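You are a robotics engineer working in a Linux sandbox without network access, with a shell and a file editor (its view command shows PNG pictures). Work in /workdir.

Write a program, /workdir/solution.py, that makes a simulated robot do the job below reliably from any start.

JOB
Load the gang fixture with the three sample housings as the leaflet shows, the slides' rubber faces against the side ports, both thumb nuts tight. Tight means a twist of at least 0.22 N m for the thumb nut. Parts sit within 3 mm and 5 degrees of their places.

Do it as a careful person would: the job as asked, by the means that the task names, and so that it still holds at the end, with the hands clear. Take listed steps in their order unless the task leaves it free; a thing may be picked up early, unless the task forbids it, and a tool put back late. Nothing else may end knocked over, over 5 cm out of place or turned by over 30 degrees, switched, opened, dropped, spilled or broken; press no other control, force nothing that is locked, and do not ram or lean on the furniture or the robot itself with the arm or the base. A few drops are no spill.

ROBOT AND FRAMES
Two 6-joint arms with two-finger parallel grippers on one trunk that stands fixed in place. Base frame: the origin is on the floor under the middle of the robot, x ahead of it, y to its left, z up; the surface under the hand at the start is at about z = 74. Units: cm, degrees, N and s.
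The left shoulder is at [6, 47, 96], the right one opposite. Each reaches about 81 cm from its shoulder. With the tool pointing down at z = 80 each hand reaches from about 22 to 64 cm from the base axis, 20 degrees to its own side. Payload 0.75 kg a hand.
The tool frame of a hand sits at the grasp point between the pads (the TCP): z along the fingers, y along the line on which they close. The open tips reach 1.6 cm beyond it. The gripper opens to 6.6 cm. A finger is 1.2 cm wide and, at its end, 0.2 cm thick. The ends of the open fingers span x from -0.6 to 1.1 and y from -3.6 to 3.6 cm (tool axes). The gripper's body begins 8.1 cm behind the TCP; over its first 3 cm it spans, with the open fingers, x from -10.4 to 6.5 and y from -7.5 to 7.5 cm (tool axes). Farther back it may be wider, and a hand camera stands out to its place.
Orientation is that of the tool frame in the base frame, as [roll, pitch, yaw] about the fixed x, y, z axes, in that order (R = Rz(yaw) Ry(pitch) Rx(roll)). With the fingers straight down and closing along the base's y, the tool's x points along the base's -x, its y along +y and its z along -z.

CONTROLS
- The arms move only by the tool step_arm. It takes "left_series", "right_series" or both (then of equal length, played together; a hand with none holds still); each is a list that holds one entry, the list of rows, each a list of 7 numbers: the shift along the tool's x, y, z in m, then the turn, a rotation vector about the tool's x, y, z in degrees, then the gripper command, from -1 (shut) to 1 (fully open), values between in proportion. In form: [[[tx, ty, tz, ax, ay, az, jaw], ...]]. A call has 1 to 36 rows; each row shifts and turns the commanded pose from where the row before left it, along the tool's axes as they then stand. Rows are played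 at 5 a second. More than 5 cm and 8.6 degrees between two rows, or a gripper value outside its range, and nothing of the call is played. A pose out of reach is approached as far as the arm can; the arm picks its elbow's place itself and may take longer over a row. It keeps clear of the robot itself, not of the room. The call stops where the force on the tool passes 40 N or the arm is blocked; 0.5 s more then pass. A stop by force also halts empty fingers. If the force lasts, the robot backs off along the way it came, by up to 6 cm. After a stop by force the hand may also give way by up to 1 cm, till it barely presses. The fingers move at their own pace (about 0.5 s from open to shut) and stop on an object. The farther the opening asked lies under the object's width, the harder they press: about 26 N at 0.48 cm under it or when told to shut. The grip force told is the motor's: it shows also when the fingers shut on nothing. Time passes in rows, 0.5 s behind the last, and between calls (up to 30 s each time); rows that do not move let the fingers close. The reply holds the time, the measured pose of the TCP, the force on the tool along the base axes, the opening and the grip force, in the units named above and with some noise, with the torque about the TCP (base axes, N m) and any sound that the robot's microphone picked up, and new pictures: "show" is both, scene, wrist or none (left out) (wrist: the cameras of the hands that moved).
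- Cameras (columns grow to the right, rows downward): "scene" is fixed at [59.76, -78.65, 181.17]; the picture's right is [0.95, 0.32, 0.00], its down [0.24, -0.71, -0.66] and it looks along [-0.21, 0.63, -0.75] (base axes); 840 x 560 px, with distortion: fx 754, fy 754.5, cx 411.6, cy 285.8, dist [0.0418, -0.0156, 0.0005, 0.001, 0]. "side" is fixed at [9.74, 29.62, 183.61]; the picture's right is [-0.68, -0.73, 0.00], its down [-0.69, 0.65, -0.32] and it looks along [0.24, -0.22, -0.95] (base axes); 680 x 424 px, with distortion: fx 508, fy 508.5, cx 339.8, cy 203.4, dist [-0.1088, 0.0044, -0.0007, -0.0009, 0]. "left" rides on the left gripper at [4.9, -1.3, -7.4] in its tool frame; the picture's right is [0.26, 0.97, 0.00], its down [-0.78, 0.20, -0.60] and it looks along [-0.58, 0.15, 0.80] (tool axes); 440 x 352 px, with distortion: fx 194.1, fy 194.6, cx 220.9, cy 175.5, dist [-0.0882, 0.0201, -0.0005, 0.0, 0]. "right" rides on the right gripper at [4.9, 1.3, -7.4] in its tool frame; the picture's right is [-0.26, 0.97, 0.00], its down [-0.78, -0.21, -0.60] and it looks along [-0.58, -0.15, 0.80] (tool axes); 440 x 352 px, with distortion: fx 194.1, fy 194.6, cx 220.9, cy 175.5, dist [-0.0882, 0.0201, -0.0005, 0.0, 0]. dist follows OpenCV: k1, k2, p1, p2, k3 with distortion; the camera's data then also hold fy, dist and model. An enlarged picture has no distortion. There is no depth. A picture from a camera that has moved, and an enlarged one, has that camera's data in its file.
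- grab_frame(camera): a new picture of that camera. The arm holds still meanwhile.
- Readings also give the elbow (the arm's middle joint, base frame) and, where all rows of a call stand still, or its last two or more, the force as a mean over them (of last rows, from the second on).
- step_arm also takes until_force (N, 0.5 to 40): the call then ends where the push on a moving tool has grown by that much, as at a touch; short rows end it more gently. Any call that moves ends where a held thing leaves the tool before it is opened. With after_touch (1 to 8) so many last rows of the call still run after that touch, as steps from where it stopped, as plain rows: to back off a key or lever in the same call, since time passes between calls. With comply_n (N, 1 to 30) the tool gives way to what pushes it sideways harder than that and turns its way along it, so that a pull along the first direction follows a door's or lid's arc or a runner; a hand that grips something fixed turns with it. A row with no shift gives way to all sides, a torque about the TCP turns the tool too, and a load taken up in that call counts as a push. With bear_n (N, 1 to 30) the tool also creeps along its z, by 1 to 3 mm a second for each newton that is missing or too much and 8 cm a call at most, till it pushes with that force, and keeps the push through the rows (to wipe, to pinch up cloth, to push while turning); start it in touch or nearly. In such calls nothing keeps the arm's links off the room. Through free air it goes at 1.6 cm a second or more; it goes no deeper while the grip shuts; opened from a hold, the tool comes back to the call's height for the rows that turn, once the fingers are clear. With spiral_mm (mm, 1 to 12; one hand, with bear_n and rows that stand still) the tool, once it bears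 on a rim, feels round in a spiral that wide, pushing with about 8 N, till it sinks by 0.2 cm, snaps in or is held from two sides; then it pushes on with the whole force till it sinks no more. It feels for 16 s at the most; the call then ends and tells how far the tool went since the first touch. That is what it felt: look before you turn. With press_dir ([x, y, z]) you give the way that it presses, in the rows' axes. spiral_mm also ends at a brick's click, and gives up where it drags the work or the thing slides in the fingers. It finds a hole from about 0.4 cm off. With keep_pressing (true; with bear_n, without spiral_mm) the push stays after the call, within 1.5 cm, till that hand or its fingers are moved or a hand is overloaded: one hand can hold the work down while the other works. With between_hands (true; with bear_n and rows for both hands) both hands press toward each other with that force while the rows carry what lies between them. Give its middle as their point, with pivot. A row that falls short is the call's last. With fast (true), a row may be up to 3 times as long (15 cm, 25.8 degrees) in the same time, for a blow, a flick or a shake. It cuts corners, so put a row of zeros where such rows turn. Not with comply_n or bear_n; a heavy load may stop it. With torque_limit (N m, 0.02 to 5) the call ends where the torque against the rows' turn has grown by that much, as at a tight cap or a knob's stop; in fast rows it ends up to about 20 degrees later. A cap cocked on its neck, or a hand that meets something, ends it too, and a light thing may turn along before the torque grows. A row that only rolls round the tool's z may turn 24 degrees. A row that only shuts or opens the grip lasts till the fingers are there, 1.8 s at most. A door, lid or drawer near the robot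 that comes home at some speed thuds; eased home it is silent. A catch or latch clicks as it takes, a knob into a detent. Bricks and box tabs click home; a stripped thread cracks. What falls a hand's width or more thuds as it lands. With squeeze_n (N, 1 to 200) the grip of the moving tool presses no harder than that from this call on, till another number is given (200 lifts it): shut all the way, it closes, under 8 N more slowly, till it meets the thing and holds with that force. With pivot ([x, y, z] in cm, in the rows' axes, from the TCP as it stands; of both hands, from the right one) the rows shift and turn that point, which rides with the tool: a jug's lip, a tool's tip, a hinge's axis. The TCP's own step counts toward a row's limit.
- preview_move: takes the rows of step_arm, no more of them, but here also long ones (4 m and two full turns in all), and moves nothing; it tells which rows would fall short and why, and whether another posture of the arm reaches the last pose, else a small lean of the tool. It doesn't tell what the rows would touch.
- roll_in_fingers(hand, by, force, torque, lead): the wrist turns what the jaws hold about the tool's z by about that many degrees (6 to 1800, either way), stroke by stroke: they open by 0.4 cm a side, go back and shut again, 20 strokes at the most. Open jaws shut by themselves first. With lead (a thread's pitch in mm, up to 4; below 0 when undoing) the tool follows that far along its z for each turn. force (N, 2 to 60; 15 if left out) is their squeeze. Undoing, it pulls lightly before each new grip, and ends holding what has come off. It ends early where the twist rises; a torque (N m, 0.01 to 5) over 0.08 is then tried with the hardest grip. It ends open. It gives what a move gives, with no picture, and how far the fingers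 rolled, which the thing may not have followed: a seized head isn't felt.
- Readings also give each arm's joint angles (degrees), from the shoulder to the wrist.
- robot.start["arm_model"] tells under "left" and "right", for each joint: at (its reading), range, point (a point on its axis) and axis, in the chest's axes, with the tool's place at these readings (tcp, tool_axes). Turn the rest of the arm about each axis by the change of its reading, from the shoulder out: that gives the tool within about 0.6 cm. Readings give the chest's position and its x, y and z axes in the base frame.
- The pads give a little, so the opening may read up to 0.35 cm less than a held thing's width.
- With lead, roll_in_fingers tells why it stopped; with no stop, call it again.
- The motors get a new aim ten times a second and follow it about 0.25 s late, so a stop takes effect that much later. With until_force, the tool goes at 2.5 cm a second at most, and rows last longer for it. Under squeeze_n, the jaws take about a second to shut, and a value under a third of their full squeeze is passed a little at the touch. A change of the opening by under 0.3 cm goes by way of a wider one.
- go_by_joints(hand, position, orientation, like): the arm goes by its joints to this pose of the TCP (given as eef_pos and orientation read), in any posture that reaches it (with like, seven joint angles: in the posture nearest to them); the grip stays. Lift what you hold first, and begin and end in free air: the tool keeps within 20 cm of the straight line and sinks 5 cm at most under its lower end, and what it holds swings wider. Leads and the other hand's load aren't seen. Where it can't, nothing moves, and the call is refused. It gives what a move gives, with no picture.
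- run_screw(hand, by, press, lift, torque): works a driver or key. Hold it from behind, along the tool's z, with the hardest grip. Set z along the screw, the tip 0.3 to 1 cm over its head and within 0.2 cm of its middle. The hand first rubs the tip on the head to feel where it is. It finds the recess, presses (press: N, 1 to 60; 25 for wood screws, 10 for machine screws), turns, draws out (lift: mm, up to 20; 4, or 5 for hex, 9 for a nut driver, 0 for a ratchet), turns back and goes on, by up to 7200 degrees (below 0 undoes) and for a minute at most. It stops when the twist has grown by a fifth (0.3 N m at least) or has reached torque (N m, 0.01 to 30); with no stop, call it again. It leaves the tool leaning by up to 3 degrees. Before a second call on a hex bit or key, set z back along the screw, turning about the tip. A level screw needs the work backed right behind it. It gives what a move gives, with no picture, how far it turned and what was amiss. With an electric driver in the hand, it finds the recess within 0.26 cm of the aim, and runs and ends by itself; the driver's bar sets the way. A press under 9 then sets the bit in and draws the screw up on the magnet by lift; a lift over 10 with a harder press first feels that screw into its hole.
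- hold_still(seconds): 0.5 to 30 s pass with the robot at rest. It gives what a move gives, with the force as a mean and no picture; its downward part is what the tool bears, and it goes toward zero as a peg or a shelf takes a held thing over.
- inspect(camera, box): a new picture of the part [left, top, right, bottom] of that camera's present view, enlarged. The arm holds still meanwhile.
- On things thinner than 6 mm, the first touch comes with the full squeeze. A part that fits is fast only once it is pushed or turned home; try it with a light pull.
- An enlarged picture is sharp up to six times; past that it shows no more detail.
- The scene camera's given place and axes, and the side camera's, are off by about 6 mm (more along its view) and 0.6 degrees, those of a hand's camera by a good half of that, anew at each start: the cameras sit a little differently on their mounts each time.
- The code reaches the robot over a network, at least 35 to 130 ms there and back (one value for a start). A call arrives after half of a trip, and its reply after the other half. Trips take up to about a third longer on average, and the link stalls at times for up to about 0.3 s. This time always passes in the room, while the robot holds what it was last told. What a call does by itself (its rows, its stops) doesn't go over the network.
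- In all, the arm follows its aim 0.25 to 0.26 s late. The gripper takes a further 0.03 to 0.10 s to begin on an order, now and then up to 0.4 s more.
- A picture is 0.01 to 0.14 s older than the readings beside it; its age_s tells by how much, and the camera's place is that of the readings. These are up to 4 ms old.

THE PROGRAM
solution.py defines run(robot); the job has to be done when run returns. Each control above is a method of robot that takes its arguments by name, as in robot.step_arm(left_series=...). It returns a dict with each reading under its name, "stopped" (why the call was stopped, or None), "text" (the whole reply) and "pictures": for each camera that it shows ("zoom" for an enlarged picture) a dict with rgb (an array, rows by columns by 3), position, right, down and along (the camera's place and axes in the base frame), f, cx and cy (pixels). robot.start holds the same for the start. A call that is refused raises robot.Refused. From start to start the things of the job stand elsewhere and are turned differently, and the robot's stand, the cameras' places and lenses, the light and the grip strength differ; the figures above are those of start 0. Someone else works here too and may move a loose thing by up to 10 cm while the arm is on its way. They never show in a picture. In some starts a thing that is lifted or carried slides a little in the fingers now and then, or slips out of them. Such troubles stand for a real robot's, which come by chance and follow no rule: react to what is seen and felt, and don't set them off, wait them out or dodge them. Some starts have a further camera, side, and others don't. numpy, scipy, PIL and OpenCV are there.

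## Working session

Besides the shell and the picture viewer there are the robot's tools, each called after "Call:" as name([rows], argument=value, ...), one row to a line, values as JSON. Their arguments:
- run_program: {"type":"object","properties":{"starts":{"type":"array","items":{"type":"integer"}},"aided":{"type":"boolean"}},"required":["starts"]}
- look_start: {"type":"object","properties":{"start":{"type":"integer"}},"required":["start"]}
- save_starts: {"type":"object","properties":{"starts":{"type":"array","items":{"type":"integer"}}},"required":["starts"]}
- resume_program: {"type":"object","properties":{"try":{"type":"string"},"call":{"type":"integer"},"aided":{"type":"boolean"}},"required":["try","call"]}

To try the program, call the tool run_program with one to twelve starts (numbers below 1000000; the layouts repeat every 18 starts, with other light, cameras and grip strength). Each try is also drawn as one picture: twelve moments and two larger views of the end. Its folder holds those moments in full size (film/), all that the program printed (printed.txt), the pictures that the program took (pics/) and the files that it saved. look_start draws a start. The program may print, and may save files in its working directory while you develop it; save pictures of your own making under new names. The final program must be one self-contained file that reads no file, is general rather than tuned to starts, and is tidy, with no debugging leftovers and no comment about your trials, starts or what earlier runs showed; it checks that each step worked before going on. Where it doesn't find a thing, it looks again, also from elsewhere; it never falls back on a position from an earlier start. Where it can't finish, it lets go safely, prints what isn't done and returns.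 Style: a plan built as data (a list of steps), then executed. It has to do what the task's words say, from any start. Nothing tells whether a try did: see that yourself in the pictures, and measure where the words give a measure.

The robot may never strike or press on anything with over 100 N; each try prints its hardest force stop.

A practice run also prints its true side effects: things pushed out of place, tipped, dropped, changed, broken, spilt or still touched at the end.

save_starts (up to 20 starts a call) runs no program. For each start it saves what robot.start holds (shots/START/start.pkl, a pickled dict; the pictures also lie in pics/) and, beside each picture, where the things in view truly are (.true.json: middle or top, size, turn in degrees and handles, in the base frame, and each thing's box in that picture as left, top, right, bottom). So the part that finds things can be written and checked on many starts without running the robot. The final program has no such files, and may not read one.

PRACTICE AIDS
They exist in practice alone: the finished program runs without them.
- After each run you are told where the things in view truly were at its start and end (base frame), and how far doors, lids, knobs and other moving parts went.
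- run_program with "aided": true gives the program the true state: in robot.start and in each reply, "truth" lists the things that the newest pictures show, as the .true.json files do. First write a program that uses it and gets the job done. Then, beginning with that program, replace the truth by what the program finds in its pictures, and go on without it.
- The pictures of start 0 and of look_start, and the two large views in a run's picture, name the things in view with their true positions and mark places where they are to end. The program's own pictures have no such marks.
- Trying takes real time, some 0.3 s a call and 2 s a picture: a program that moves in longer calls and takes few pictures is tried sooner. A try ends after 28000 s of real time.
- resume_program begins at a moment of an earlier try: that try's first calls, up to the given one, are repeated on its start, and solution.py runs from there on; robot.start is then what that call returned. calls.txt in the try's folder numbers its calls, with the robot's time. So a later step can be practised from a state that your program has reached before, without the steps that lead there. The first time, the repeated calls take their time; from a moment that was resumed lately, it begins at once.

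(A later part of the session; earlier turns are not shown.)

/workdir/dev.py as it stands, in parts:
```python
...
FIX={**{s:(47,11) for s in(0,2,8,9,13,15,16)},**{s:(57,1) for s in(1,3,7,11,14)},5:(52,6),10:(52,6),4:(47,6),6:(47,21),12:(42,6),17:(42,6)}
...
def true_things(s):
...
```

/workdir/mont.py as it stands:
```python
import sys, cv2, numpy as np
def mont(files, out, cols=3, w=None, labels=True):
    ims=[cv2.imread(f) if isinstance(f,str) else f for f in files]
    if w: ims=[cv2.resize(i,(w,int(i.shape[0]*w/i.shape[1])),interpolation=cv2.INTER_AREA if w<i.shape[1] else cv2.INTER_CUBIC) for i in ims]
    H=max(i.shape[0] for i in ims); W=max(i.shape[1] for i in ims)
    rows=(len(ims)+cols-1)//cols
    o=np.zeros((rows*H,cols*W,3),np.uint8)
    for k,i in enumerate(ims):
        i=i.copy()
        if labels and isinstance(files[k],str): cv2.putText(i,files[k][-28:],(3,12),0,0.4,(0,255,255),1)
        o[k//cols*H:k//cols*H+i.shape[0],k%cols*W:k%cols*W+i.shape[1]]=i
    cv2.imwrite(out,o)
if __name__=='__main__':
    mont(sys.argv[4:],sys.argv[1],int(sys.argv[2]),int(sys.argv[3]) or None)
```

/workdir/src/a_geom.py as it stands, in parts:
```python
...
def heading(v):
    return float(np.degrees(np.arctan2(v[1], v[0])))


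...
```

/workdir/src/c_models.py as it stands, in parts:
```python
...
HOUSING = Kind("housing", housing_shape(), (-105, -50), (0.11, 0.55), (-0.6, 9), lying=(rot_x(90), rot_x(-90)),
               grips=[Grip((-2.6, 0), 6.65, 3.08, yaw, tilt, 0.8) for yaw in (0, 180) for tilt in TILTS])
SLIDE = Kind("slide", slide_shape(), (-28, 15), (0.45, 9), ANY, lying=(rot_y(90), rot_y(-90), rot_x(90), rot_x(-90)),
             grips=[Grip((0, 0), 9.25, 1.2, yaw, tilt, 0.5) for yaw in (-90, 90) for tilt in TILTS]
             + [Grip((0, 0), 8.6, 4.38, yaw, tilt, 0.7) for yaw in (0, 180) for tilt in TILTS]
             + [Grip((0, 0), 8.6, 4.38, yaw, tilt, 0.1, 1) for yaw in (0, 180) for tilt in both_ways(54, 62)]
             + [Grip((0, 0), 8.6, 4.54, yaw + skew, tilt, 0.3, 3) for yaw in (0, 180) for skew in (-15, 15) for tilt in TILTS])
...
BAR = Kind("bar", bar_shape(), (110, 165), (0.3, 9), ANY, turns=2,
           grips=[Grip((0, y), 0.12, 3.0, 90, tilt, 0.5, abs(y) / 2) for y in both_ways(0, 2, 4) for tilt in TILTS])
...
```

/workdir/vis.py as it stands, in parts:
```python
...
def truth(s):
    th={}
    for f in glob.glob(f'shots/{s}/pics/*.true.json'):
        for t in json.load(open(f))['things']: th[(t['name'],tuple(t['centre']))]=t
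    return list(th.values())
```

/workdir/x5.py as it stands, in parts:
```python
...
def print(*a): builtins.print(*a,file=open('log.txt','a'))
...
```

```bash
cd /workdir && cat src/e_arm.py src/f_hand.py
```

```text
# ---------------------------------------------------------------- the arms

class Trouble(Exception):
    """A step did not go as it should."""


class Linkage:
    """An arm's kinematics. The joints are: swing, shoulder, elbow, forearm roll, wrist pitch, tool roll.

    `stand` is the pose of the robot's base frame. The readings are off from the truth; `errors` holds the
    present estimate of that: six joint offsets, a twist of the arm's base and a twist of its tool.
    """

    UPPER, FORE, HAND, CRANK = 30.594, 30.0, 19.97, 11.31
    LOW = np.array([-120, -1, 22, -150, 16, -170])
    HIGH = np.array([120, 67, 150, 150, 122, 170])
    DOUBT = np.r_[[2.5] * 6, 4, 4, 0.6, 0.3, 0.3, 3, [0.12] * 3, [0.4] * 3]

    def __init__(self, side):
        self.side, self.sign = side, (-1 if side == "left" else 1)
        self.shoulder = np.array([6.0, -47.0 * self.sign, 96.0])
        self.stand = pose([-50, -8, -74])
        self.errors, self.doubt = np.zeros(18), np.diag(self.DOUBT ** 2)

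    def read_pose(self, q):
        """The tool pose that the robot reads at these joint readings."""
        q = np.moveaxis(q, -1, 0)
        swing = rot_z(q[0])
        upper, fore = swing @ rot_y(q[1] + self.CRANK), swing @ rot_y(q[1] + q[2])
        R = fore @ rot_z(q[3]) @ rot_y(q[4]) @ rot_z(q[5])
        return pose(self.shoulder + (self.UPPER * upper + self.FORE * fore + self.HAND * R)[..., 2], R)

    def solve(self, T):
        wrist = T[..., :3, 3] - self.HAND * T[..., :3, 2] - self.shoulder
        span = np.linalg.norm(wrist, axis=-1)
        bend = np.arccos(np.clip((span ** 2 - self.UPPER ** 2 - self.FORE ** 2) / (2 * self.UPPER * self.FORE), -1, 1))
        lean = np.arccos(wrist[..., 2] / span) - np.arctan2(np.sin(bend), self.UPPER / self.FORE + np.cos(bend))
        swing, lean, bend = np.degrees([np.arctan2(wrist[..., 1], wrist[..., 0]), lean, bend])
        M = rot_y(-lean - bend) @ rot_z(-swing) @ T[..., :3, :3]
        hand = np.degrees([np.arctan2(M[..., 1, 2], M[..., 0, 2]), np.arccos(np.clip(M[..., 2, 2], -1, 1)),
                           np.arctan2(M[..., 2, 1], -M[..., 2, 0])])
        return np.stack([swing, lean - self.CRANK, bend + self.CRANK, *hand], -1)

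    def ends(self, errors):
        return self.stand @ twisted(pose(), errors[6:12], self.shoulder), twisted(pose(), errors[12:], np.zeros(3))

    def true_pose(self, q, errors=None):
        errors = self.errors if errors is None else errors
        base, tool = self.ends(errors)
        return base @ self.read_pose(q + errors[:6]) @ tool

    def joints(self, T):
        """The joint readings at which the tool truly has these poses, and how many degrees the limits leave."""
        base, tool = self.ends(self.errors)
        q = self.solve(inverse(base) @ T @ inverse(tool)) - self.errors[:6]
        return q, np.minimum(q - self.LOW, self.HIGH - q).min(-1)

    def slopes(self, q, centre):
        """How each of the errors twists the tool about the centre."""
        D = np.array([self.true_pose(q, self.errors + 0.01 * e) for e in np.eye(18)]) @ inverse(self.true_pose(q))
        twists = np.concatenate([(D @ np.r_[centre, 1])[..., :3] - centre, np.degrees(D[..., [2, 0, 1], [1, 2, 0]])], -1)
        return np.moveaxis(twists, 0, -1) / 0.01


class Arm(Linkage):
    """Moves one arm. Friction gives most joints a dead band, which the aim has to cross before they follow."""

    OPEN = 6.6
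    COARSE = np.array([0.16, 0.3, 0.45, 0, 0, 0.35])

    def __init__(self, robot, side):
        super().__init__(side)
        self.robot, self.opening = robot, self.OPEN
        self.sag, self.slack = np.array([0, -0.6, -0.3, 0, 0, 0]), np.zeros(6)
        self.take(robot.start)
        self.command, self.in_step = self.read_pose(self.q), False

    def take(self, reply):
        """Joint readings, sharpened by the finer reading of the tool's place."""
        angles = np.delete(reply[self.side + "_joint angles"], 2) * [self.sign, 1, 1, self.sign, 1, self.sign]
        places = self.read_pose(angles + np.vstack([np.zeros(6), 0.01 * np.eye(6)]))[:, :3, 3]
        J = (places[1:] - places[0]).T / 0.01
        self.q = angles + J.T @ np.linalg.solve(J @ J.T + 0.02 * np.eye(3), reply[self.side + "_eef_pos"] - places[0])
        self.reply, self.width = reply, reply[self.side + "_width"]

    @property
    def tool(self):
        return self.true_pose(self.q)

    def bands(self, q):
        reach = norm((self.read_pose(q)[:3, 3] - self.shoulder)[:2])
        return np.array([0.26, 0.0135 * reach, 0.36, 0.03, 0.03, 0.2])

    def play(self, aims, **options):
        """Send the aim through these joint readings, one row each."""
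        poses, jaw = self.read_pose(np.array(aims)), float(np.clip(self.opening / 3.3 - 1, -1, 1))
        for first in range(0, len(poses), 36):
            rows = []
            for T in poses[first:first + 36]:
                step, self.command = inverse(self.command) @ T, T
                rows.append([*map(float, np.r_[step[:3, 3] / 100, turn_of(step[:3, :3])]), jaw])
            self.take(self.robot.step_arm(**{self.side + "_series": [rows]}, **options))
            if self.reply["stopped"]:
                self.command, self.in_step = self.read_pose(self.q), False
                raise Trouble(f"the {self.side} arm was stopped: {self.reply['stopped']}")
        self.aim = aims[-1]

    def synchronise(self):
        """Set the robot's own aim to a known pose; in free air only."""
        self.aim, self.slack = np.clip(self.q + self.sag, self.LOW, self.HIGH), np.zeros(6)
        self.command = self.read_pose(self.aim)
        angles = Rotation.from_matrix(self.command[:3, :3]).as_euler("xyz", degrees=True)
        self.take(self.robot.go_by_joints(hand=self.side, position=self.command[:3, 3].tolist(), orientation=angles.tolist(),
                                          like=list(self.reply[self.side + "_joint angles"])))
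        self.in_step = True

    def paced(self, way, pace):
        """Joint readings along the way, at most pace cm apart, with a gentle start and end."""
        way = np.asarray(way)
        dense = np.vstack([np.linspace(a, b, 12, endpoint=False) for a, b in zip(way, way[1:])] + [way[-1]])
        poses = self.read_pose(dense)
        turns = np.linalg.norm(np.diff(poses[:, :3, :3], axis=0), axis=(1, 2)) * np.degrees(0.5 ** 0.5)
        rows = np.maximum(np.linalg.norm(np.diff(poses[:, :3, 3], axis=0), axis=1) / pace, turns / min(6.5, 4 * pace))
        rows = np.r_[0, np.cumsum(rows + 1e-9)]
        count = int(rows[-1] + 1) + 2 * (rows[-1] > 0.8)
        speeds = np.minimum(np.minimum(np.arange(count) + 1, count - np.arange(count)) / 2, 1)
        return np.stack([np.interp(np.cumsum(speeds) / speeds.sum() * rows[-1], rows, joint) for joint in dense.T], 1)

    def follow(self, way, pace=3.0, free=True, **options):
        """Move the joints themselves, not only their aim, through these readings."""
        way = np.array([self.q, *way])
        moving = np.ptp(way, axis=0) > 0
        aims, last = [], self.q
        for q in self.paced(way, pace):
            self.slack, last = np.clip(self.slack + (q - last) / 0.15, -1, 1), q
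            aims.append(np.where(moving, q + self.sag + self.slack * self.bands(q), self.aim))
        self.play(aims, **options)
        if free:
            self.sag = self.sag + 0.65 * moving * (way[-1] - self.q)

    def glide(self, T, tip, pace=1.0, **options):
        """Take a point of the tool straight to where it lies in pose T.

        Sticky joints that have little to do are left as they are, and the wrist makes up for them.
        """
        start = self.tool
        twist = twist_between(start, T, apply(start, tip))
        shares = np.linspace(0, 1, 2 + int(norm(twist[:3])))[1:]
        poses = np.array([twisted(start, share * twist, apply(start, tip)) for share in shares])
        way, spare = self.joints(poses)
        if spare[-1] < -3:
            raise Trouble(f"the {self.side} arm does not reach that far")
        still = abs(way - self.q).max(0) < self.COARSE
        way[:, still] = self.q[still]
        for q, goal in zip(way, poses):
            places = (self.true_pose(q + np.vstack([np.zeros(6), 0.1 * np.eye(6)[3:5]])) @ np.r_[tip, 1])[:, :2]
            J = (places[1:] - places[0]).T / 0.1
            q[3:5] += J.T @ np.linalg.solve(J @ J.T + 0.002 * np.eye(2), apply(goal, tip)[:2] - places[0])
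        self.follow(way, pace, **options)

    def miss(self, T, tip):
        return apply(T, tip) - apply(self.tool, tip)

    def reach(self, T, tip=np.zeros(3), tolerance=0.06, pace=1.0):
        """Glide till the tip is within the tolerance sideways, and near in height."""
        for _ in range(6):
            self.glide(T, tip, pace)
            miss = self.miss(T, tip)
            if norm(miss[:2]) < tolerance and abs(miss[2]) < 0.2 + tolerance:
                break


class Hand(Arm):
    """An arm with its gripper and its camera, which calibrates itself on sightings of the fixture."""

    def __init__(self, robot, side):
        super().__init__(robot, side)
        self.lens = View(robot.grab_frame(camera=side)["pictures"][side])
        self.mount = self.nominal = inverse(self.read_pose(self.q)) @ self.lens.T
        self.sightings, self.table_colour, self.load = [], None, None
        self.rest = np.array([-15.0, 2, 90, 0, 88, -15])

    def fingers(self, width):
        return gripper(self.sign, round(width, 1)).fingers

    def would_see(self, tools, points):
        """Which points the camera shows, past the open fingers, at each of these tool poses."""
        self.lens.T, self.lens.blockers = self.mount, self.fingers(self.OPEN)
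        local = apply_each(inverse(tools), points)
        return self.lens.sees(local.reshape(-1, 3), 12).reshape(local.shape[:-1])

    def snap(self, points=None):
        """A new picture, enlarged around the points if any are given."""
        if points is None:
            view = View(self.robot.grab_frame(camera=self.side)["pictures"][self.side])
        else:
            self.lens.T, size = self.tool @ self.mount, self.lens.size
            pixels = np.clip(self.lens.project(points), 0, size)
            half = size / 2 * np.clip(1.1 * (np.ptp(pixels, axis=0) / size).max(), 1 / 6, 1)
            middle = np.clip((pixels.min(0) + pixels.max(0)) / 2, half, size - half)
            box = np.r_[middle - half, middle + half].round().astype(int).tolist()
            view = View(self.robot.inspect(camera=self.side, box=box)["pictures"]["zoom"])
        self.q = self.solve(view.T @ inverse(self.nominal))
        view.hand, view.q, view.width = self, self.q, self.width
        return view

    def learn_mount(self, views):
        """Find the camera's true place on the gripper from where the pictures show the open fingers."""
        for view in views:
            view.T, view.blockers = self.nominal, Bulk()
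        fit = fit_shape(views, finger_shape(), pose(), [0.2, 0.15, 0.35, 0.15, 0.15, 0.15], self.nominal[:3, 3])
        self.mount = inverse(fit.T) @ self.nominal

    def wobble(self, q, centre):
        """Covariance, as a twist about the centre, of the play in the arm that no calibration explains."""
        J = self.slopes(q, centre)
        return J * np.r_[0.03, 0.06, 0.06, 0.1, 0.1, 0.1, [0.0] * 6, [0.015] * 3, [0.04] * 3] ** 2 @ J.T

    def spread(self, q, centre):
        """Covariance of where the camera shows a thing that stands at the centre."""
        J = self.slopes(q, centre)
        return J @ self.doubt @ J.T + self.wobble(q, centre)

    def sight(self, view, fit):
        """Learn from a fit of the fixture in one picture."""
        noise = np.linalg.inv(fit.information + 1e-3 * np.eye(6)) + self.wobble(view.q, fit.centre)
        self.sightings.append((view.q, inverse(fit.T) @ view.T, fit.centre, np.linalg.inv(noise)))
        self.calibrate()

    def calibrate(self):
        slopes = [self.slopes(q, centre) for q, _, centre, _ in self.sightings]
        for rounds in range(5):
            information = np.diag(self.DOUBT ** -2)
            pull = -information @ self.errors
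            for J, (q, camera, centre, weight) in zip(slopes, self.sightings):
                miss = twist_between(self.true_pose(q) @ self.mount, camera, centre)
                weight = weight / (1 + (rounds > 1) * (miss @ weight @ miss) / 20)
                information, pull = information + J.T @ weight @ J, pull + J.T @ weight @ miss
            self.doubt = np.linalg.inv(information)
            self.errors = self.errors + self.doubt @ pull
```

```bash
cd /workdir && cat src/g_plan.py src/h_bench.py; cat dev.py xlog.py x8.py t20.py
```

```text
# ---------------------------------------------------------------- planning

class Terrain:
    """Height maps of all that stands in the way, widened by about 0.1, 0.7 and 1.9 cm."""

    CELL, LOW, SIZE = 0.2, np.array([-60.0, -66.0]), np.array([520, 690])

    def __init__(self, bulk):
        heights = np.zeros(self.SIZE, np.float32)
        for planes, middle, radius in zip(bulk.planes, bulk.middles, bulk.radii):
            (i, j), (k, m) = self.cells(middle - radius - 0.3), self.cells(middle + radius + 0.3) + 1
            x, y = (self.LOW[axis] + self.CELL * np.arange(*span) for axis, span in enumerate(((i, k), (j, m))))
            top, bottom = np.full((k - i, m - j), np.inf), np.full((k - i, m - j), -np.inf)
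            for a, b, c, d in np.unique(planes, axis=0):
                level = (0.1 * np.hypot(a, b) - a * x[:, None] - b * y - d) / (c + 1e-9)
                top, bottom = (np.minimum(top, level), bottom) if c + 1e-9 > 0 else (top, np.maximum(bottom, level))
            heights[i:k, j:m] = np.maximum(heights[i:k, j:m], np.where(top > bottom, top, 0))
        disc = (np.hypot(*np.mgrid[-3:4, -3:4]) < 3.3).astype(np.uint8)
        self.maps = [heights, cv2.dilate(heights, disc), cv2.dilate(heights, disc, iterations=3)]

    def cells(self, points):
        return np.clip((points[..., :2] - self.LOW) / self.CELL + 0.5, 0, self.SIZE - 1).astype(int)

    def gaps(self, poses, points, *widenings):
        """For each widening, how high the points are above the terrain at each pose."""
        points = apply_each(poses, points)
        cells = self.cells(points) @ [self.SIZE[1], 1]
        return [(points[..., 2] - self.maps[k].ravel()[cells]).min(-1) for k in widenings]

    def crowding(self, tools, shape):
        """A cost for how near the gripper comes to things at these poses; infinite where it touches."""
        costs = np.full(len(tools), np.inf)
        free = self.gaps(tools, shape.corners, 0)[0] > -0.02
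        tips, near_tips = self.gaps(tools[free], shape.tips, 0, 1)
        body, near_body = self.gaps(tools[free], shape.body, 1, 2)
        costs[free] = np.where((tips > -0.02) & (body > 0.45), 0.5 * (near_tips < -0.02) + np.clip(1.5 - near_body, 0, 1.5), np.inf)
        return costs


def grip_costs(hand, kind, poses, terrain, rise):
    """How hard it is to have a thing in the hand at these poses, by pose, symmetry and grip."""
    tools = poses[:, None, None] @ kind.symmetries[:, None] @ np.array([grip.T for grip in kind.grips])
    costs = np.full(tools.shape[:3], np.inf)
    upright = tools[..., 2, 2] < -0.45
    costs[upright] = reach_costs(hand, tools[upright], rise)
    for g, grip in enumerate(kind.grips):
        possible = np.isfinite(costs[..., g])
        shape = gripper(hand.sign, round(grip.width + PLAY, 1))
        costs[possible, g] += grip.cost / 2 + terrain.crowding(tools[possible, g], shape)
    return costs


def reach_costs(hand, tools, rise):
    """How hard it is for the arm to come straight down to these tool poses."""
    q, spare = hand.joints(tools)
    spare = np.minimum(spare, hand.joints(shifted(tools, rise * UP))[1])
    tilt = np.degrees(np.arccos(np.clip(-tools[..., 2, 2], -1, 1)))
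    costs = (tilt / 30) ** 2 + 2 * np.exp(-np.maximum(spare, 0) / 5) + (q[..., 3] / 70) ** 2 + (q[..., 5] / 150) ** 2
    return np.where(spare > 0, costs, np.inf)


def find_route(hand, goal, terrain):
    """A way in joint space to the goal that arches over all that stands between."""
    shape, start = gripper(hand.sign, round(max(hand.width, hand.opening), 1)), hand.q
    points = np.vstack([shape.tips[::3], shape.body])
    if hand.load:
        points = np.vstack([points, apply(hand.load.held, hand.load.kind.surface)])
    share = np.linspace(0, 1, 13 + int(abs(goal - start).max() / 1.5))[:, None]
    line, arch = start + (goal - start) * share ** 2 * (3 - 2 * share), 4 * share * (1 - share)
    lifts = np.outer([2, 5, 9, 14, 20, 28, 38], [0, -1, 0, 0, 1, 0])
    detours = np.random.default_rng(0).normal([0, -25, 20, 0, 5, 0], [20, 15, 20, 15, 20, 30], (60, 6))
    for bends in (lifts, detours):
        ways = np.clip(line + arch * bends[:, None], np.minimum(hand.LOW, line), np.maximum(hand.HIGH, line))
        tight, wide = terrain.gaps(hand.true_pose(ways), points, 0, 2)
        free = (tight >= np.minimum(0.5, tight[:, [0, -1]].min(1, keepdims=True) - 0.05)).all(1)
        costs = (np.clip(2.5 - wide, 0, 2.5) * arch[:, 0]).mean(1) * 150 + np.linalg.norm(bends, axis=1)
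        if free.any():
            return ways[np.where(free, costs, np.inf).argmin()][1:]
    raise Trouble(f"no free way for the {hand.side} arm")


# ---------------------------------------------------------------- the bench as the robot knows it

WALLS = Bulk([box_corners((-60, 45), (61, 70), (0, 90)), box_corners((-60, -12.5), (53, 70), (0, 90))])
UNSURVEYED = Bulk([box_corners((-26, 45), (-66, 60), (0, 15)),
                   np.vstack([box_corners((9, 45), (-45, 45), (0,)), box_corners((24, 45), (-45, 45), (27,))])])
ROBOT_PLATE = Bulk([box_corners((-20, 18.5), (-65, 65), (60, 84))])


def nearness(eye, points):
    return np.minimum(1, 34 / np.linalg.norm(points - eye, axis=-1)) ** 3


class Thing:
    def __init__(self, kind, T):
        self.kind, self.T, self.held, self.seat = kind, T, None, None

    @property
    def middle(self):
        return apply(self.T, self.kind.shape.middle)


class Bench:
    """Keeps track of the things, and moves the hands among them to look."""

    def __init__(self, robot):
        self.hands = [Hand(robot, side) for side in ("left", "right")]
        self.things, self.views, self.surveyed = [Thing(FIXTURE, pose())], [], False
        self.random = np.random.default_rng(1)

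    def bulk(self, without=()):
        return sum((thing.kind.shape.bulk.at(thing.T) for thing in self.things if thing not in without), Bulk())

    def terrain(self, without=(), unknown=True):
        bulk = self.bulk(without) + WALLS + ROBOT_PLATE.at(self.hands[0].ends(self.hands[0].errors)[0])
        return Terrain(bulk + UNSURVEYED if unknown and not self.surveyed else bulk)

    def expose(self, views, without=()):
        """Give the views their cameras' true places, and all that may hide something in them."""
        others = self.bulk(without)
        for view in views:
            tool = view.hand.true_pose(view.q)
            view.T, view.blockers = tool @ view.hand.mount, view.hand.fingers(view.width).at(tool) + others
        return views

    def travel(self, hand, goal):
        """Take a hand through free air to these joint readings, after the other hand has made room."""
        for other in self.hands:
            if other is not hand and abs(other.q - other.rest).max() > 8:
                self.travel_alone(other, other.rest)
        self.travel_alone(hand, goal)

    def travel_alone(self, hand, goal):
        if not hand.in_step:
            hand.synchronise()
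        hand.follow(find_route(hand, goal, self.terrain([hand.load])), 3.6)

    def viewpoints(self, hand, lowest):
        """Some random joint readings, with their tool poses, at which the hand looks down from free air."""
        q = self.random.uniform([-75, 2, 30, -55, 22, -130], [75, 55, 120, 55, 112, 130], (20000, 6))
        tools = hand.true_pose(q)
        cameras = tools @ hand.mount
        keep = (abs(tools[:, 2, 3] - lowest - 5) < 5) & (tools[:, 2, 2] < -0.6) & (cameras[:, 2, 2] < -0.55)
        keep &= (abs(tools[:, 1, 3]) < 45) & (tools[:, 0, 3] > -32)
        keep[keep] = self.terrain().gaps(tools[keep], gripper(hand.sign, hand.OPEN).body, 2)[0] > 3
        return q[keep], tools[keep]

    def calibrate(self, hand):
        """Look at the fixture from several sides till the arm's true kinematics are known."""
        if hand is not self.hands[0]:
            hand.stand = self.hands[0].ends(self.hands[0].errors * np.repeat([0, 1, 0], [6, 3, 9]))[0]
        views, failures, centre = [], 0, 3 * UP
        for _ in range(24):
            q, tools = self.viewpoints(hand, 28 if len(hand.sightings) < 2 else 20)
            shown = hand.would_see(tools, FIXTURE.probes(pose())[0] * (1.0 if hand.sightings else 1.6)).mean(1)
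            J = hand.slopes(q, centre) / np.repeat([0.06, 0.15], 3)[:, None]
            gains = np.linalg.slogdet(np.eye(6) + J @ hand.doubt @ np.swapaxes(J, 1, 2))[1] * bool(hand.sightings)
            gains += 8 * shown - 0.1 * np.linalg.norm(tools[:, :3, 3] - centre, axis=1) - abs(q - hand.q).max(1) / 120
            self.travel(hand, q[gains.argmax()])
            views.append(hand.snap())
            if len(views) == 1:
                hand.learn_mount(views)
            hand.table_colour = table_colour(self.expose(views, self.things))
            if hand.sightings:
                fit = fit_shape(views[-1:], FIXTURE.shape, pose(), hand.spread(hand.q, centre), centre, tries=150)
            else:
                fit = self.first_sighting(views[-1], centre)
            log(hand.side, "calibration view", hand.q, fit.share, fit.count)
            if fit.share > 0.55 and fit.count > 150:
                hand.sight(views[-1], fit)
                failures = 0
            elif (failures := failures + 1) % 3 == 0:
                hand.sightings = []
                hand.calibrate()
            if len(hand.sightings) == 7:
                hand.learn_mount(views)
                hand.calibrate()
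                self.views += views
                return
        raise Trouble(f"the {hand.side} camera does not find the fixture")

    def first_sighting(self, view, centre):
        """Search a whole picture for the fixture: roughly by its dark nests, then by its edges."""
        places = grid([[-20, -25], [20, 25]], 1.0)
        place = places[Evidence(NEST_BLOCK, pose(), [view]).rate(pose(places)).argmax()]
        ray, spread = unit(place + centre - view.eye), np.diag([1, 1, 1, 2, 2, 3.0]) ** 2
        spread[:3, :3] += 4 * np.outer(ray, ray)
        fits = [fit_shape([view], FIXTURE.shape, pose(start), spread, start + centre, tries=200)
                for start in place + grid([[-6, -7.5], [7, 8]], 3.0)]
        return max(fits, key=lambda fit: fit.share * (fit.count > 150))

    def scan(self, hand, area, count, earlier=()):
        """Take pictures of an area of the table, each of what the ones before have shown least."""
        points = grid(area, max(1.5, np.ptp(area, axis=0).max() / 18))
        points = (points + UP)[self.terrain(unknown=False).gaps(pose(points), UP[None], 0)[0] > -0.5]
        views, tried = list(earlier), np.zeros(len(points))
        for _ in range(count):
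            seen = sum(view.sees(points) * nearness(view.eye, points) for view in self.expose(views))
            q, tools = (part[:600] for part in self.viewpoints(hand, 19))
            shown = hand.would_see(tools, points) * nearness((tools @ hand.mount)[:, None, :3, 3], points)
            best = (shown @ np.exp(-seen - tried) * (1 - abs(q - hand.q).max(1) / 600)).argmax()
            self.travel(hand, q[best])
            views.append(hand.snap())
            tried += shown[best] / 2
        return views[len(earlier):]
import os
os.environ['OMP_NUM_THREADS']=os.environ['OPENBLAS_NUM_THREADS']='1'
from scipy.optimize import least_squares
import glob, pickle, json, time
for f in sorted(glob.glob('/workdir/src/[a-z]_*.py')): exec(compile(open(f).read(),f,'exec'))
from mont import mont
def overlay(view,shape,T,k=1,col=(0,255,0),im=None,gamma=0.6,step=2.):
    if im is None:
        im=(255*(view.rgb/255.)**gamma).astype(np.uint8)[...,::-1].copy()
        im=cv2.resize(im,None,fx=k,fy=k,interpolation=cv2.INTER_CUBIC)
    _,px,_=shape.visible_edges(view,T,step)
    for u in (px+.5)*k-.5:
        im[int(round(u[1]))%im.shape[0],int(round(u[0]))%im.shape[1]]=col
    return im
def load(p): return pickle.load(open(p,'rb'))
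np.set_printoptions(precision=2,suppress=True,linewidth=170)
def bundle(make,P,free,items,reaches=(6,4,3,2,2),psig=0.15,step=4.,verbose=True):
    """items: dicts with view,T,sig ; refines P (dict) and the poses."""
    P=dict(P); P00=dict(P)
    for it in items: it.setdefault('T0',it['T'].copy()); it.setdefault('tw',np.zeros(6))
    for reach in reaches:
        S=make(P); Ss=[make({**P,k:P[k]+1e-5}) for k in free]; n=len(free); N=n+6*len(items)
        blocks=[]
        for i,it in enumerate(items):
            v,T=it['view'],it['T']; eye=apply(inverse(T),v.eye); sp=step*v.pixel_size(apply(T,S.middle))*1.00137
            X,D=S.edges(eye,sp); keep=v.inside(v.project(apply(T,X)),3)
            keep[keep]=~S.bulk.hides(eye,X[keep])&~v.blockers.hides(v.eye,apply(T,X[keep]))
            px=v.project(apply(T,X[keep])); nr=unit(v.project(apply(T,(X+.01*D)[keep]))-px)[:,::-1]*[1,-1]
            J=np.zeros((len(px),n+6))
            for j,Sj in enumerate(Ss):
                Xj=Sj.edges(eye,sp)[0]
                if len(Xj)==len(X): J[:,j]=((v.project(apply(T,Xj[keep]))-px)*nr).sum(1)/1e-5
            for j in range(6): J[:,n+j]=((v.project(apply(twisted(it['T0'],it['tw']+.001*np.eye(6)[j],it['T0'][:3,3]),X[keep]))-px)*nr).sum(1)/.001
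            blocks.append((np.r_[:n,n+6*i:n+6*i+6],J,*v.edge_peaks(px,nr,reach+1,1))); v.blurred={}
            if not len(px): blocks.pop()
        pr=np.r_[np.full(n,psig),np.concatenate([it['sig'] for it in items])]**-2.
        cur=np.r_[[P[k]-P00[k] for k in free],np.concatenate([it['tw'] for it in items])]; d=np.zeros(N)
        for width in np.geomspace(.6*reach,.3*reach,4):
            H=np.diag(pr); g=-pr*cur; sh=[]
            for idx,J,off,st in blocks:
                miss=off-(J@d[idx])[:,None]; W=st*np.exp(-.5*(miss/width)**2); b=np.arange(len(J)),W.argmax(1); w=W[b]/(2*width)**2
                H[np.ix_(idx,idx)]+=J.T@(J*w[:,None]); g[idx]+=J.T@(w*off[b]); sh.append(((abs(miss[b])<1.1)&(st[b]>.33)).mean())
            d=np.linalg.solve(H,g)
        for j,k in enumerate(free): P[k]+=d[j]
        for i,it in enumerate(items): it['tw']=it['tw']+d[n+6*i:n+6*i+6]; it['T']=twisted(it['T0'],it['tw'],it['T0'][:3,3]); it['share']=sh[i]
        if verbose: print(reach,np.mean(sh))
    sd=np.sqrt(np.diag(np.linalg.inv(H)))
    print(', '.join(f'{k}={P[k]:.3f}'+(f'(?{sd[j]:.2f})' if sd[j]>.02 else '') for j,k in enumerate(free)))
    return P
def log(*a): print(*[round(x, 2) if isinstance(x, float) else x for x in a])
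KINDS={k.name:k for k in globals().values() if isinstance(k,Kind)}
class FakeRobot:
    def __init__(s,n=0): s.start=load(f'/workdir/shots/{n}/start.pkl')
    def grab_frame(s,camera): return dict(pictures={camera:s.start['pictures'][camera]})
def restore(run,name='state.pkl',cls=None):
    S=load(f'/workdir/runs/{run}/{name}'); b=(cls or Bench)(FakeRobot()); H={h.side:h for h in b.hands}
    for k,d in S['hands'].items(): H[k].__dict__.update(d)
    for d in S['views']:
        v=View.__new__(View); v.__dict__.update(d); v.hand=H[d['side']]; v.blurred={}; v.blockers=Bulk(); b.views.append(v)
    b.things=[Thing(KINDS[n],T) for n,T,_ in S['things']]; b.extra=S['extra']
    return b
FIX={**{s:(47,11) for s in(0,2,8,9,13,15,16)},**{s:(57,1) for s in(1,3,7,11,14)},5:(52,6),10:(52,6),4:(47,6),6:(47,21),12:(42,6),17:(42,6)}
NAMES={'sample housing':(HOUSING,180),'blanking slide':(SLIDE,90),'clamp bar':(BAR,90),'sealing sleeve':(SLEEVE,0),'test nipple':(NIPPLE,0),'thumb nut':(NUT,0)}
def true_things(s):
    from vis import truth
    out=[]; F=np.r_[FIX[s%18],74]
    for t in truth(s%18):
        if t['name'] in NAMES:
            k,y=NAMES[t['name']]; T=pose(np.r_[t['centre'][:2],t['foot_top_z'][0]]-F,rot_z(t['yaw']+y))
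            if t.get('tilt',0)>45: T=pose(np.r_[t['centre'][:2],74]-F,rot_z(t['yaw']+90))@k.rests[1]
            out.append(Thing(k,T))
    return out


import pickle, time
_LOG = open("log.txt", "w")
np.set_printoptions(precision=2, suppress=True, linewidth=200)
def log(*a):
    print(*[round(x, 2) if isinstance(x, float) else x for x in a], file=_LOG, flush=True)
ALL_VIEWS = []
_snap = Hand.snap
def snap(self, points=None):
    v = _snap(self, points); ALL_VIEWS.append(v); v.number = len(ALL_VIEWS) - 1; return v
Hand.snap = snap
def dump(b, name, extra=None):
    V=[]
    for v in ALL_VIEWS:
        d={k:x for k,x in v.__dict__.items() if k not in('hand','blockers','blurred')}; d['side']=v.hand.side; V.append(d)
    H={h.side:{k:getattr(h,k) for k in('stand','errors','doubt','mount','nominal','sightings','table_colour','q')} for h in b.hands}
    pickle.dump(dict(views=V,hands=H,extra=extra,things=[(t.kind.name,t.T,t.seat) for t in b.things]),open(name,'wb'))
def run(robot):
    b=Bench(robot)
    try:
        for hand,area in zip(b.hands,([[-24,-10],[24,48]],[[-24,-50],[24,5]])):
            t=time.process_time()
            b.calibrate(hand)
            log(hand.errors, time.process_time()-t, hand.reply['t'])
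            b.views+=b.scan(hand,np.array(area,float),4,b.views)
            log('survey', time.process_time()-t, hand.reply['t'])
    finally:
        dump(b,'state.pkl')
from dev import *
import sys, dev
LEAF={1:(78.8,-8.7,-87),6:(78.5,10.3,-90),17:(68.1,8.7,-81),0:(73.4,15.9,-92)}
for s in map(int,sys.argv[1:]):
    b=restore(f'016_start{s}'); TT=true_things(s); print('start',s)
    sl=[t for t in TT if t.kind is SLIDE]; H=sl[1].T.copy(); H[2,3]=0
    for k,n in ((HOUSING,3),(SLIDE,3),(LEAFLET,1),(NIPPLE_HOLDER,1)):
        if k is LEAFLET: b.things+=TT+[Thing(SLIDE_HOLDER,H)]
        t=time.time(); V=b.expose(b.views); E=Evidence(k,k.rests[0],V); t1=time.time()-t
        area=[[14,-20],[36,20]] if k is LEAFLET else [[-22,-48],[14,48]] if k is NIPPLE_HOLDER else WORK_AREA
        for dev.POWER in (1,3):
            t=time.time(); R=E.search(area,12 if n>1 else 3,30 if k is LEAFLET else 180); t2=time.time()-t; line=[]
            for x in [x for x in TT if x.kind is k]:
                d=[norm((apply(T,k.shape.middle)-x.middle)[:2])+abs(wrap(2*(heading(T[:3,0])-heading(x.T[:3,0]))))/20 for r,T in R]; i=np.argmin(d)
                line.append(f'#{i} r{R[i][0]:.2f} d{d[i]:.1f}')
            if n==1: line=[f'{r:.2f} {np.round(T[:2,3],1)} {heading(T[:3,0]):.0f}°' for r,T in R]
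            print(' ',k.name,dev.POWER,f'({t1:.1f} {t2:.1f})','  '.join(line))
        if k is LEAFLET: b.things.append(Thing(k,R[0][1]))
```

View /workdir/start0/pics/000_scene.png

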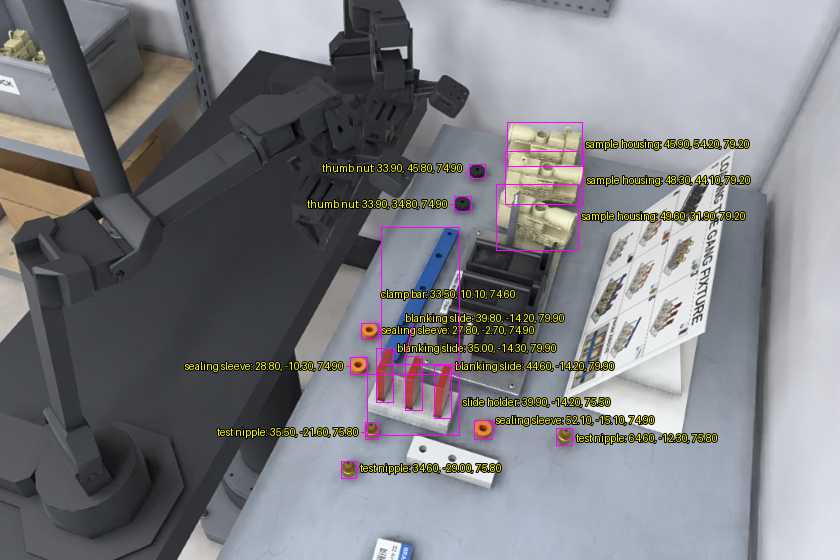

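```bash
cd /workdir && cat vis.py | head -40; python3 - <<'E'
from dev import *
for s in range(18):
    TT=true_things(s)
    print(s,FIX[s],' | '.join(t.kind.name[:3]+' %.0f,%.0f'%tuple(t.T[:2,3])+(' %.0f°'%heading(t.T[:3,0]) if t.kind in(HOUSING,SLIDE,BAR) else '')+('L' if t.T[2,2]<.5 else '') for t in sorted(TT,key=lambda t:t.kind.name)))
E
```

```text
import numpy as np, cv2, pickle, json, glob
from scipy.spatial.transform import Rotation as Rot
class Cam:
    def __init__(s,d):
        s.rgb=d.get('rgb'); s.p=np.array(d['position'],float)
        R=np.array([d['right'],d['down'],d['along']],float).T
        u,_,vt=np.linalg.svd(R); s.R=u@vt
        s.K=np.array([[d['f'],0,d['cx']],[0,d.get('fy',d['f']),d['cy']],[0,0,1.]]); s.dist=np.array(d.get('dist',[0]*5),float)
    def proj(s,X):
        X=np.asarray(X,float); c=(X-s.p)@s.R; x=c[...,0]/c[...,2]; y=c[...,1]/c[...,2]
        k1,k2,p1,p2,k3=s.dist; r=x*x+y*y; g=1+k1*r+k2*r*r+k3*r**3
        return np.stack([s.K[0,0]*(x*g+2*p1*x*y+p2*(r+2*x*x))+s.K[0,2], s.K[1,1]*(y*g+p1*(r+2*y*y)+2*p2*x*y)+s.K[1,2]],-1)
    def ray(s,uv):
        uv=np.asarray(uv,float); n=cv2.undistortPoints(uv.reshape(-1,1,2),s.K,s.dist).reshape(uv.shape)
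        d=np.concatenate([n,np.ones(n.shape[:-1]+(1,))],-1)@s.R.T
        return d/np.linalg.norm(d,axis=-1,keepdims=True)
    def onz(s,uv,z):
        d=s.ray(uv); return s.p+d*((z-s.p[2])/d[...,2:3])
    def ortho(s,x0,x1,y0,y1,z,k=8):
        xs=np.arange(x1,x0,-1/k); ys=np.arange(y1,y0,-1/k)
        X=np.stack(np.meshgrid(xs,ys,indexing='ij')+(np.full((len(xs),len(ys)),z),),-1)
        m=s.proj(X).astype(np.float32); return cv2.remap(s.rgb,m[...,0],m[...,1],cv2.INTER_LINEAR)
def save(n,im): cv2.imwrite(n,im[...,::-1])
def truth(s):
    th={}
    for f in glob.glob(f'shots/{s}/pics/*.true.json'):
        for t in json.load(open(f))['things']: th[(t['name'],tuple(t['centre']))]=t
    return list(th.values())
0 (47, 11) bar -14,-1 -2° | hou 3,21 -10° | hou 1,33 7° | hou -1,43 -179° | nip -12,-40 | nip 18,-23 | nip -12,-33 | nut -13,24 | nut -13,35 | sle -19,-14 | sle -18,-21 | sle 5,-26 | sli -12,-25 1° | sli -7,-25 1° | sli -2,-25 1°
1 (57, 1) bar -15,-1 2° | hou 10,25 164° | hou 4,36 167° | hou 0,46 -6° | nip -20,-7 | nip -12,-38 | nip 4,-22L | nut -16,27 | nut -11,35 | sle -5,-44 | sle 12,-43 | sle -20,-21 | sli -6,-25 -5° | sli -1,-26 -5° | sli 4,-26 -5°
2 (47, 11) bar -14,-10 -1° | hou 10,23 -4° | hou 9,30 -3° | hou -5,44 -6° | nip 20,-36 | nip 18,-14 | nip -9,-42 | nut -13,20 | nut -13,28 | sle 17,-26 | sle -20,-26 | sle -14,-34 | sli -8,-26 1° | sli -3,-26 1° | sli 2,-26 1°
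3 (57, 1) bar -14,0 0° | hou 4,22 -26° | hou -2,34 -0° | hou 6,43 5° | nip 8,-24 | nip -5,-44 | nip 10,-39 | nut -19,22 | nut -14,40 | sle -21,-9 | sle -20,5 | sle -21,-30 | sli -14,-25 9° | sli -9,-25 9° | sli -4,-24 9°
4 (47, 6) bar -14,3 180° | hou 3,24 -8° | hou 2,33 -3° | hou -6,43 17° | nip 4,-32 | nip -11,-31 | nip -13,-35 | nut -18,26 | nut -19,36 | sle 14,-36 | sle 12,-21 | sle -19,-3 | sli -8,-24 7° | sli -3,-24 7° | sli 1,-23 7°
5 (52, 6) bar -19,1 8° | hou 2,25 -6° | hou 6,34 -7° | hou -4,44 18° | nip -8,-35 | nip -17,-23 | nip 12,-8 | nut -14,22 | nut -16,32 | sle 2,-45 | sle -12,-26 | sle -18,-41 | sli -1,-25 5° | sli 4,-24 5° | sli 9,-24 5°
6 (47, 21) bar -22,-19 5° | hou 6,24 -10° | hou 3,34 -6° | hou -8,44 162° | nip -16,-21 | nip 14,-30 | nip 16,-16 | nut -20,8 | nut -11,26 | sle -6,-38 | sle 14,-39 | sle -10,-44 | sli -10,-26 9° | sli -5,-25 9° | sli -0,-24 9°
7 (57, 1) bar -16,4 -173° | hou 14,21 -11° | hou 6,30 -5° | hou 4,41 -20° | nip -11,-23 | nip -20,-31 | nip -19,-18 | nut -16,26 | nut -16,41 | sle -18,-42 | sle -11,-19 | sle -12,-36 | sli -5,-23 -2° | sli -0,-23 -2° | sli 4,-23 -2°
8 (47, 11) bar -17,-16 169° | hou -2,24 6° | hou -1,35 -0° | hou -1,45 7° | nip 2,-40 | nip -7,-23 | nip -9,-32 | nut -16,16 | nut -14,39 | sle -11,-37 | sle 7,-44 | sle 16,-5 | sli -1,-24 -9° | sli 4,-24 -9° | sli 9,-25 -9°
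9 (47, 11) bar -16,-5 8° | hou 8,23 3° | hou 1,37 -9° | hou -4,46 174° | nip -8,-43 | nip 15,-37 | nip 15,-2L | nut -13,21 | nut -14,28 | sle 13,-8 | sle -14,-30 | sle 10,-23 | sli -6,-24 0° | sli -2,-24 0° | sli 3,-24 0°
10 (52, 6) bar -16,2 -3° | hou -2,24 11° | hou 5,33 -4° | hou 3,44 2° | nip -21,-26 | nip 6,-44 | nip 14,-12 | nut -18,24 | nut -16,35 | sle -12,-35 | sle -22,3 | sle -21,-20 | sli -15,-24 -10° | sli -10,-24 -10° | sli -5,-25 -10°
11 (57, 1) bar -18,5 -4° | hou -1,23 23° | hou 2,33 -3° | hou 4,45 -0° | nip 1,-44 | nip -20,-23 | nip 15,-24 | nut -9,35 | nut -17,33 | sle -9,-43 | sle -13,-28 | sle 14,-19 | sli -3,-25 -7° | sli 2,-26 -7° | sli 7,-26 -7°
12 (42, 6) bar -18,9 17° | hou 8,24 2° | hou 10,33 -2° | hou 5,43 174° | nip -13,-40 | nip -14,-34 | nip -8,-40 | nut -5,28 | nut -15,31 | sle 12,-23 | sle 21,-28 | sle -12,-19 | sli -5,-26 7° | sli 0,-25 7° | sli 5,-25 7°
13 (47, 11) bar -17,2 -9° | hou 1,22 -39° | hou 7,37 10° | hou -1,46 10° | nip 12,-32 | nip 14,-5 | nip 15,-10 | nut -13,24 | nut -19,35 | sle -19,-19 | sle -17,-28 | sle 12,-22 | sli -7,-23 -2° | sli -2,-23 -2° | sli 3,-23 -2°
14 (57, 1) bar -14,-2 0° | hou -2,24 6° | hou 6,33 -3° | hou 0,42 -3° | nip -17,-24 | nip 7,-25 | nip -11,-36 | nut -20,26 | nut -12,38 | sle 2,-40 | sle -22,-21 | sle -20,-2 | sli -9,-26 5° | sli -4,-25 5° | sli 1,-25 5°
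15 (47, 11) bar -12,11 3° | hou 1,23 -4° | hou 3,32 8° | hou -8,42 -9° | nip -10,-28 | nip -16,-11 | nip 13,-16 | nut -19,24 | nut -17,32 | sle 18,-22 | sle -4,-44 | sle -18,-24 | sli -4,-24 4° | sli 1,-24 4° | sli 6,-24 4°
16 (47, 11) bar -22,1 -1° | hou 2,22 162° | hou 4,33 -1° | hou 21,38 -33° | nip -14,-20 | nip -15,-25 | nip -9,-34 | nut -15,13 | nut -18,26 | sle 3,-44 | sle 23,-28 | sle -10,-25 | sli -2,-25 6° | sli 2,-24 6° | sli 7,-24 6°
17 (42, 6) bar -19,1 10° | hou 2,25 5° | hou 6,33 -3° | hou 13,43 -25° | nip -13,-27 | nip 10,-15 | nip -8,-25L | nut -14,26 | nut -11,34 | sle -7,-39 | sle 19,-27 | sle 19,-32 | sli -2,-26 8° | sli 2,-25 8° | sli 7,-24 8°
```

```bash
cd /workdir && python3 - <<'E'
from vis import truth
for s in (0,4,9):
    for t in truth(s):
        print(s,{k:v for k,v in t.items() if k not in('box',)})
        if s and 0: break
    print()
    break
names=set()
for s in range(18):
    for t in truth(s): names.add(t['name'])
print(names)
E
ls runs | tail -20; ls runs/016_start1
```

```text
0 {'name': 'sample housing', 'centre': [49.6, 31.9, 79.2], 'size': [14.8, 5.2, 10.4], 'yaw': 170.0, 'tilt': 0, 'foot_top_z': [74.0, 84.4]}
0 {'name': 'blanking slide', 'centre': [35.0, -14.3, 79.9], 'size': [4.4, 1.3, 10.6], 'yaw': -89.0, 'tilt': 0, 'foot_top_z': [74.6, 85.2]}
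0 {'name': 'sealing sleeve', 'centre': [27.8, -2.7, 74.9], 'size': [2.8, 2.8, 1.9], 'yaw': -15.0, 'tilt': 0, 'foot_top_z': [74.0, 75.8]}
0 {'name': 'test nipple', 'centre': [34.6, -29.0, 75.8], 'size': [2.2, 2.2, 3.7], 'yaw': -110.0, 'tilt': 0, 'foot_top_z': [74.0, 77.7]}
0 {'name': 'sample housing', 'centre': [48.3, 44.1, 79.2], 'size': [14.8, 5.2, 10.4], 'yaw': -173.0, 'tilt': 0, 'foot_top_z': [74.0, 84.4]}
0 {'name': 'blanking slide', 'centre': [39.8, -14.2, 79.9], 'size': [4.4, 1.3, 10.6], 'yaw': -89.0, 'tilt': 0, 'foot_top_z': [74.6, 85.2]}
0 {'name': 'sealing sleeve', 'centre': [28.8, -10.3, 74.9], 'size': [2.8, 2.8, 1.9], 'yaw': -6.0, 'tilt': 0, 'foot_top_z': [74.0, 75.8]}
0 {'name': 'test nipple', 'centre': [64.6, -12.3, 75.8], 'size': [2.2, 2.2, 3.7], 'yaw': 161.0, 'tilt': 0, 'foot_top_z': [74.0, 77.7]}
0 {'name': 'sample housing', 'centre': [45.9, 54.2, 79.2], 'size': [14.8, 5.2, 10.4], 'yaw': 1.0, 'tilt': 0, 'foot_top_z': [74.0, 84.4]}
0 {'name': 'blanking slide', 'centre': [44.6, -14.2, 79.9], 'size': [4.4, 1.3, 10.6], 'yaw': -89.0, 'tilt': 0, 'foot_top_z': [74.6, 85.2]}
0 {'name': 'sealing sleeve', 'centre': [52.1, -15.1, 74.9], 'size': [2.8, 2.8, 1.9], 'yaw': 171.0, 'tilt': 0, 'foot_top_z': [74.0, 75.8]}
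0 {'name': 'test nipple', 'centre': [35.5, -21.6, 75.8], 'size': [2.2, 2.2, 3.7], 'yaw': 15.0, 'tilt': 0, 'foot_top_z': [74.0, 77.7]}
0 {'name': 'clamp bar', 'centre': [33.5, 10.1, 74.6], 'size': [34.0, 3.0, 1.2], 'yaw': -92.0, 'tilt': 0, 'foot_top_z': [74.0, 75.2]}
0 {'name': 'thumb nut', 'centre': [33.9, 34.8, 74.9], 'size': [3.4, 3.4, 1.8], 'yaw': -1.0, 'tilt': 0, 'foot_top_z': [74.0, 75.8]}
0 {'name': 'thumb nut', 'centre': [33.9, 45.8, 74.9], 'size': [3.4, 3.4, 1.8], 'yaw': 168.0, 'tilt': 0, 'foot_top_z': [74.0, 75.8]}
0 {'name': 'slide holder', 'centre': [39.9, -14.2, 75.5], 'size': [6.4, 13.6, 3.0], 'yaw': -89.0, 'tilt': 0, 'foot_top_z': [74.0, 77.0]}

{'brown mailer left front ear', 'thumb nut', 'sample housing', 'test nipple', 'sealing sleeve', 'nipple holder', 'clamp bar', 'blanking slide', 'slide holder'}
007_start0
007_start2
008_start2
009_start2
010_start2
011_start20
011_start29
012_start0
012_start1
012_start17
012_start6
013_start1
014_start1
015_start1
016_start1
016_start13
016_start17
016_start4
016_start6
016_start9
calls.txt
film
film.png
log.txt
pics
printed.txt
solution.py
state.pkl
```

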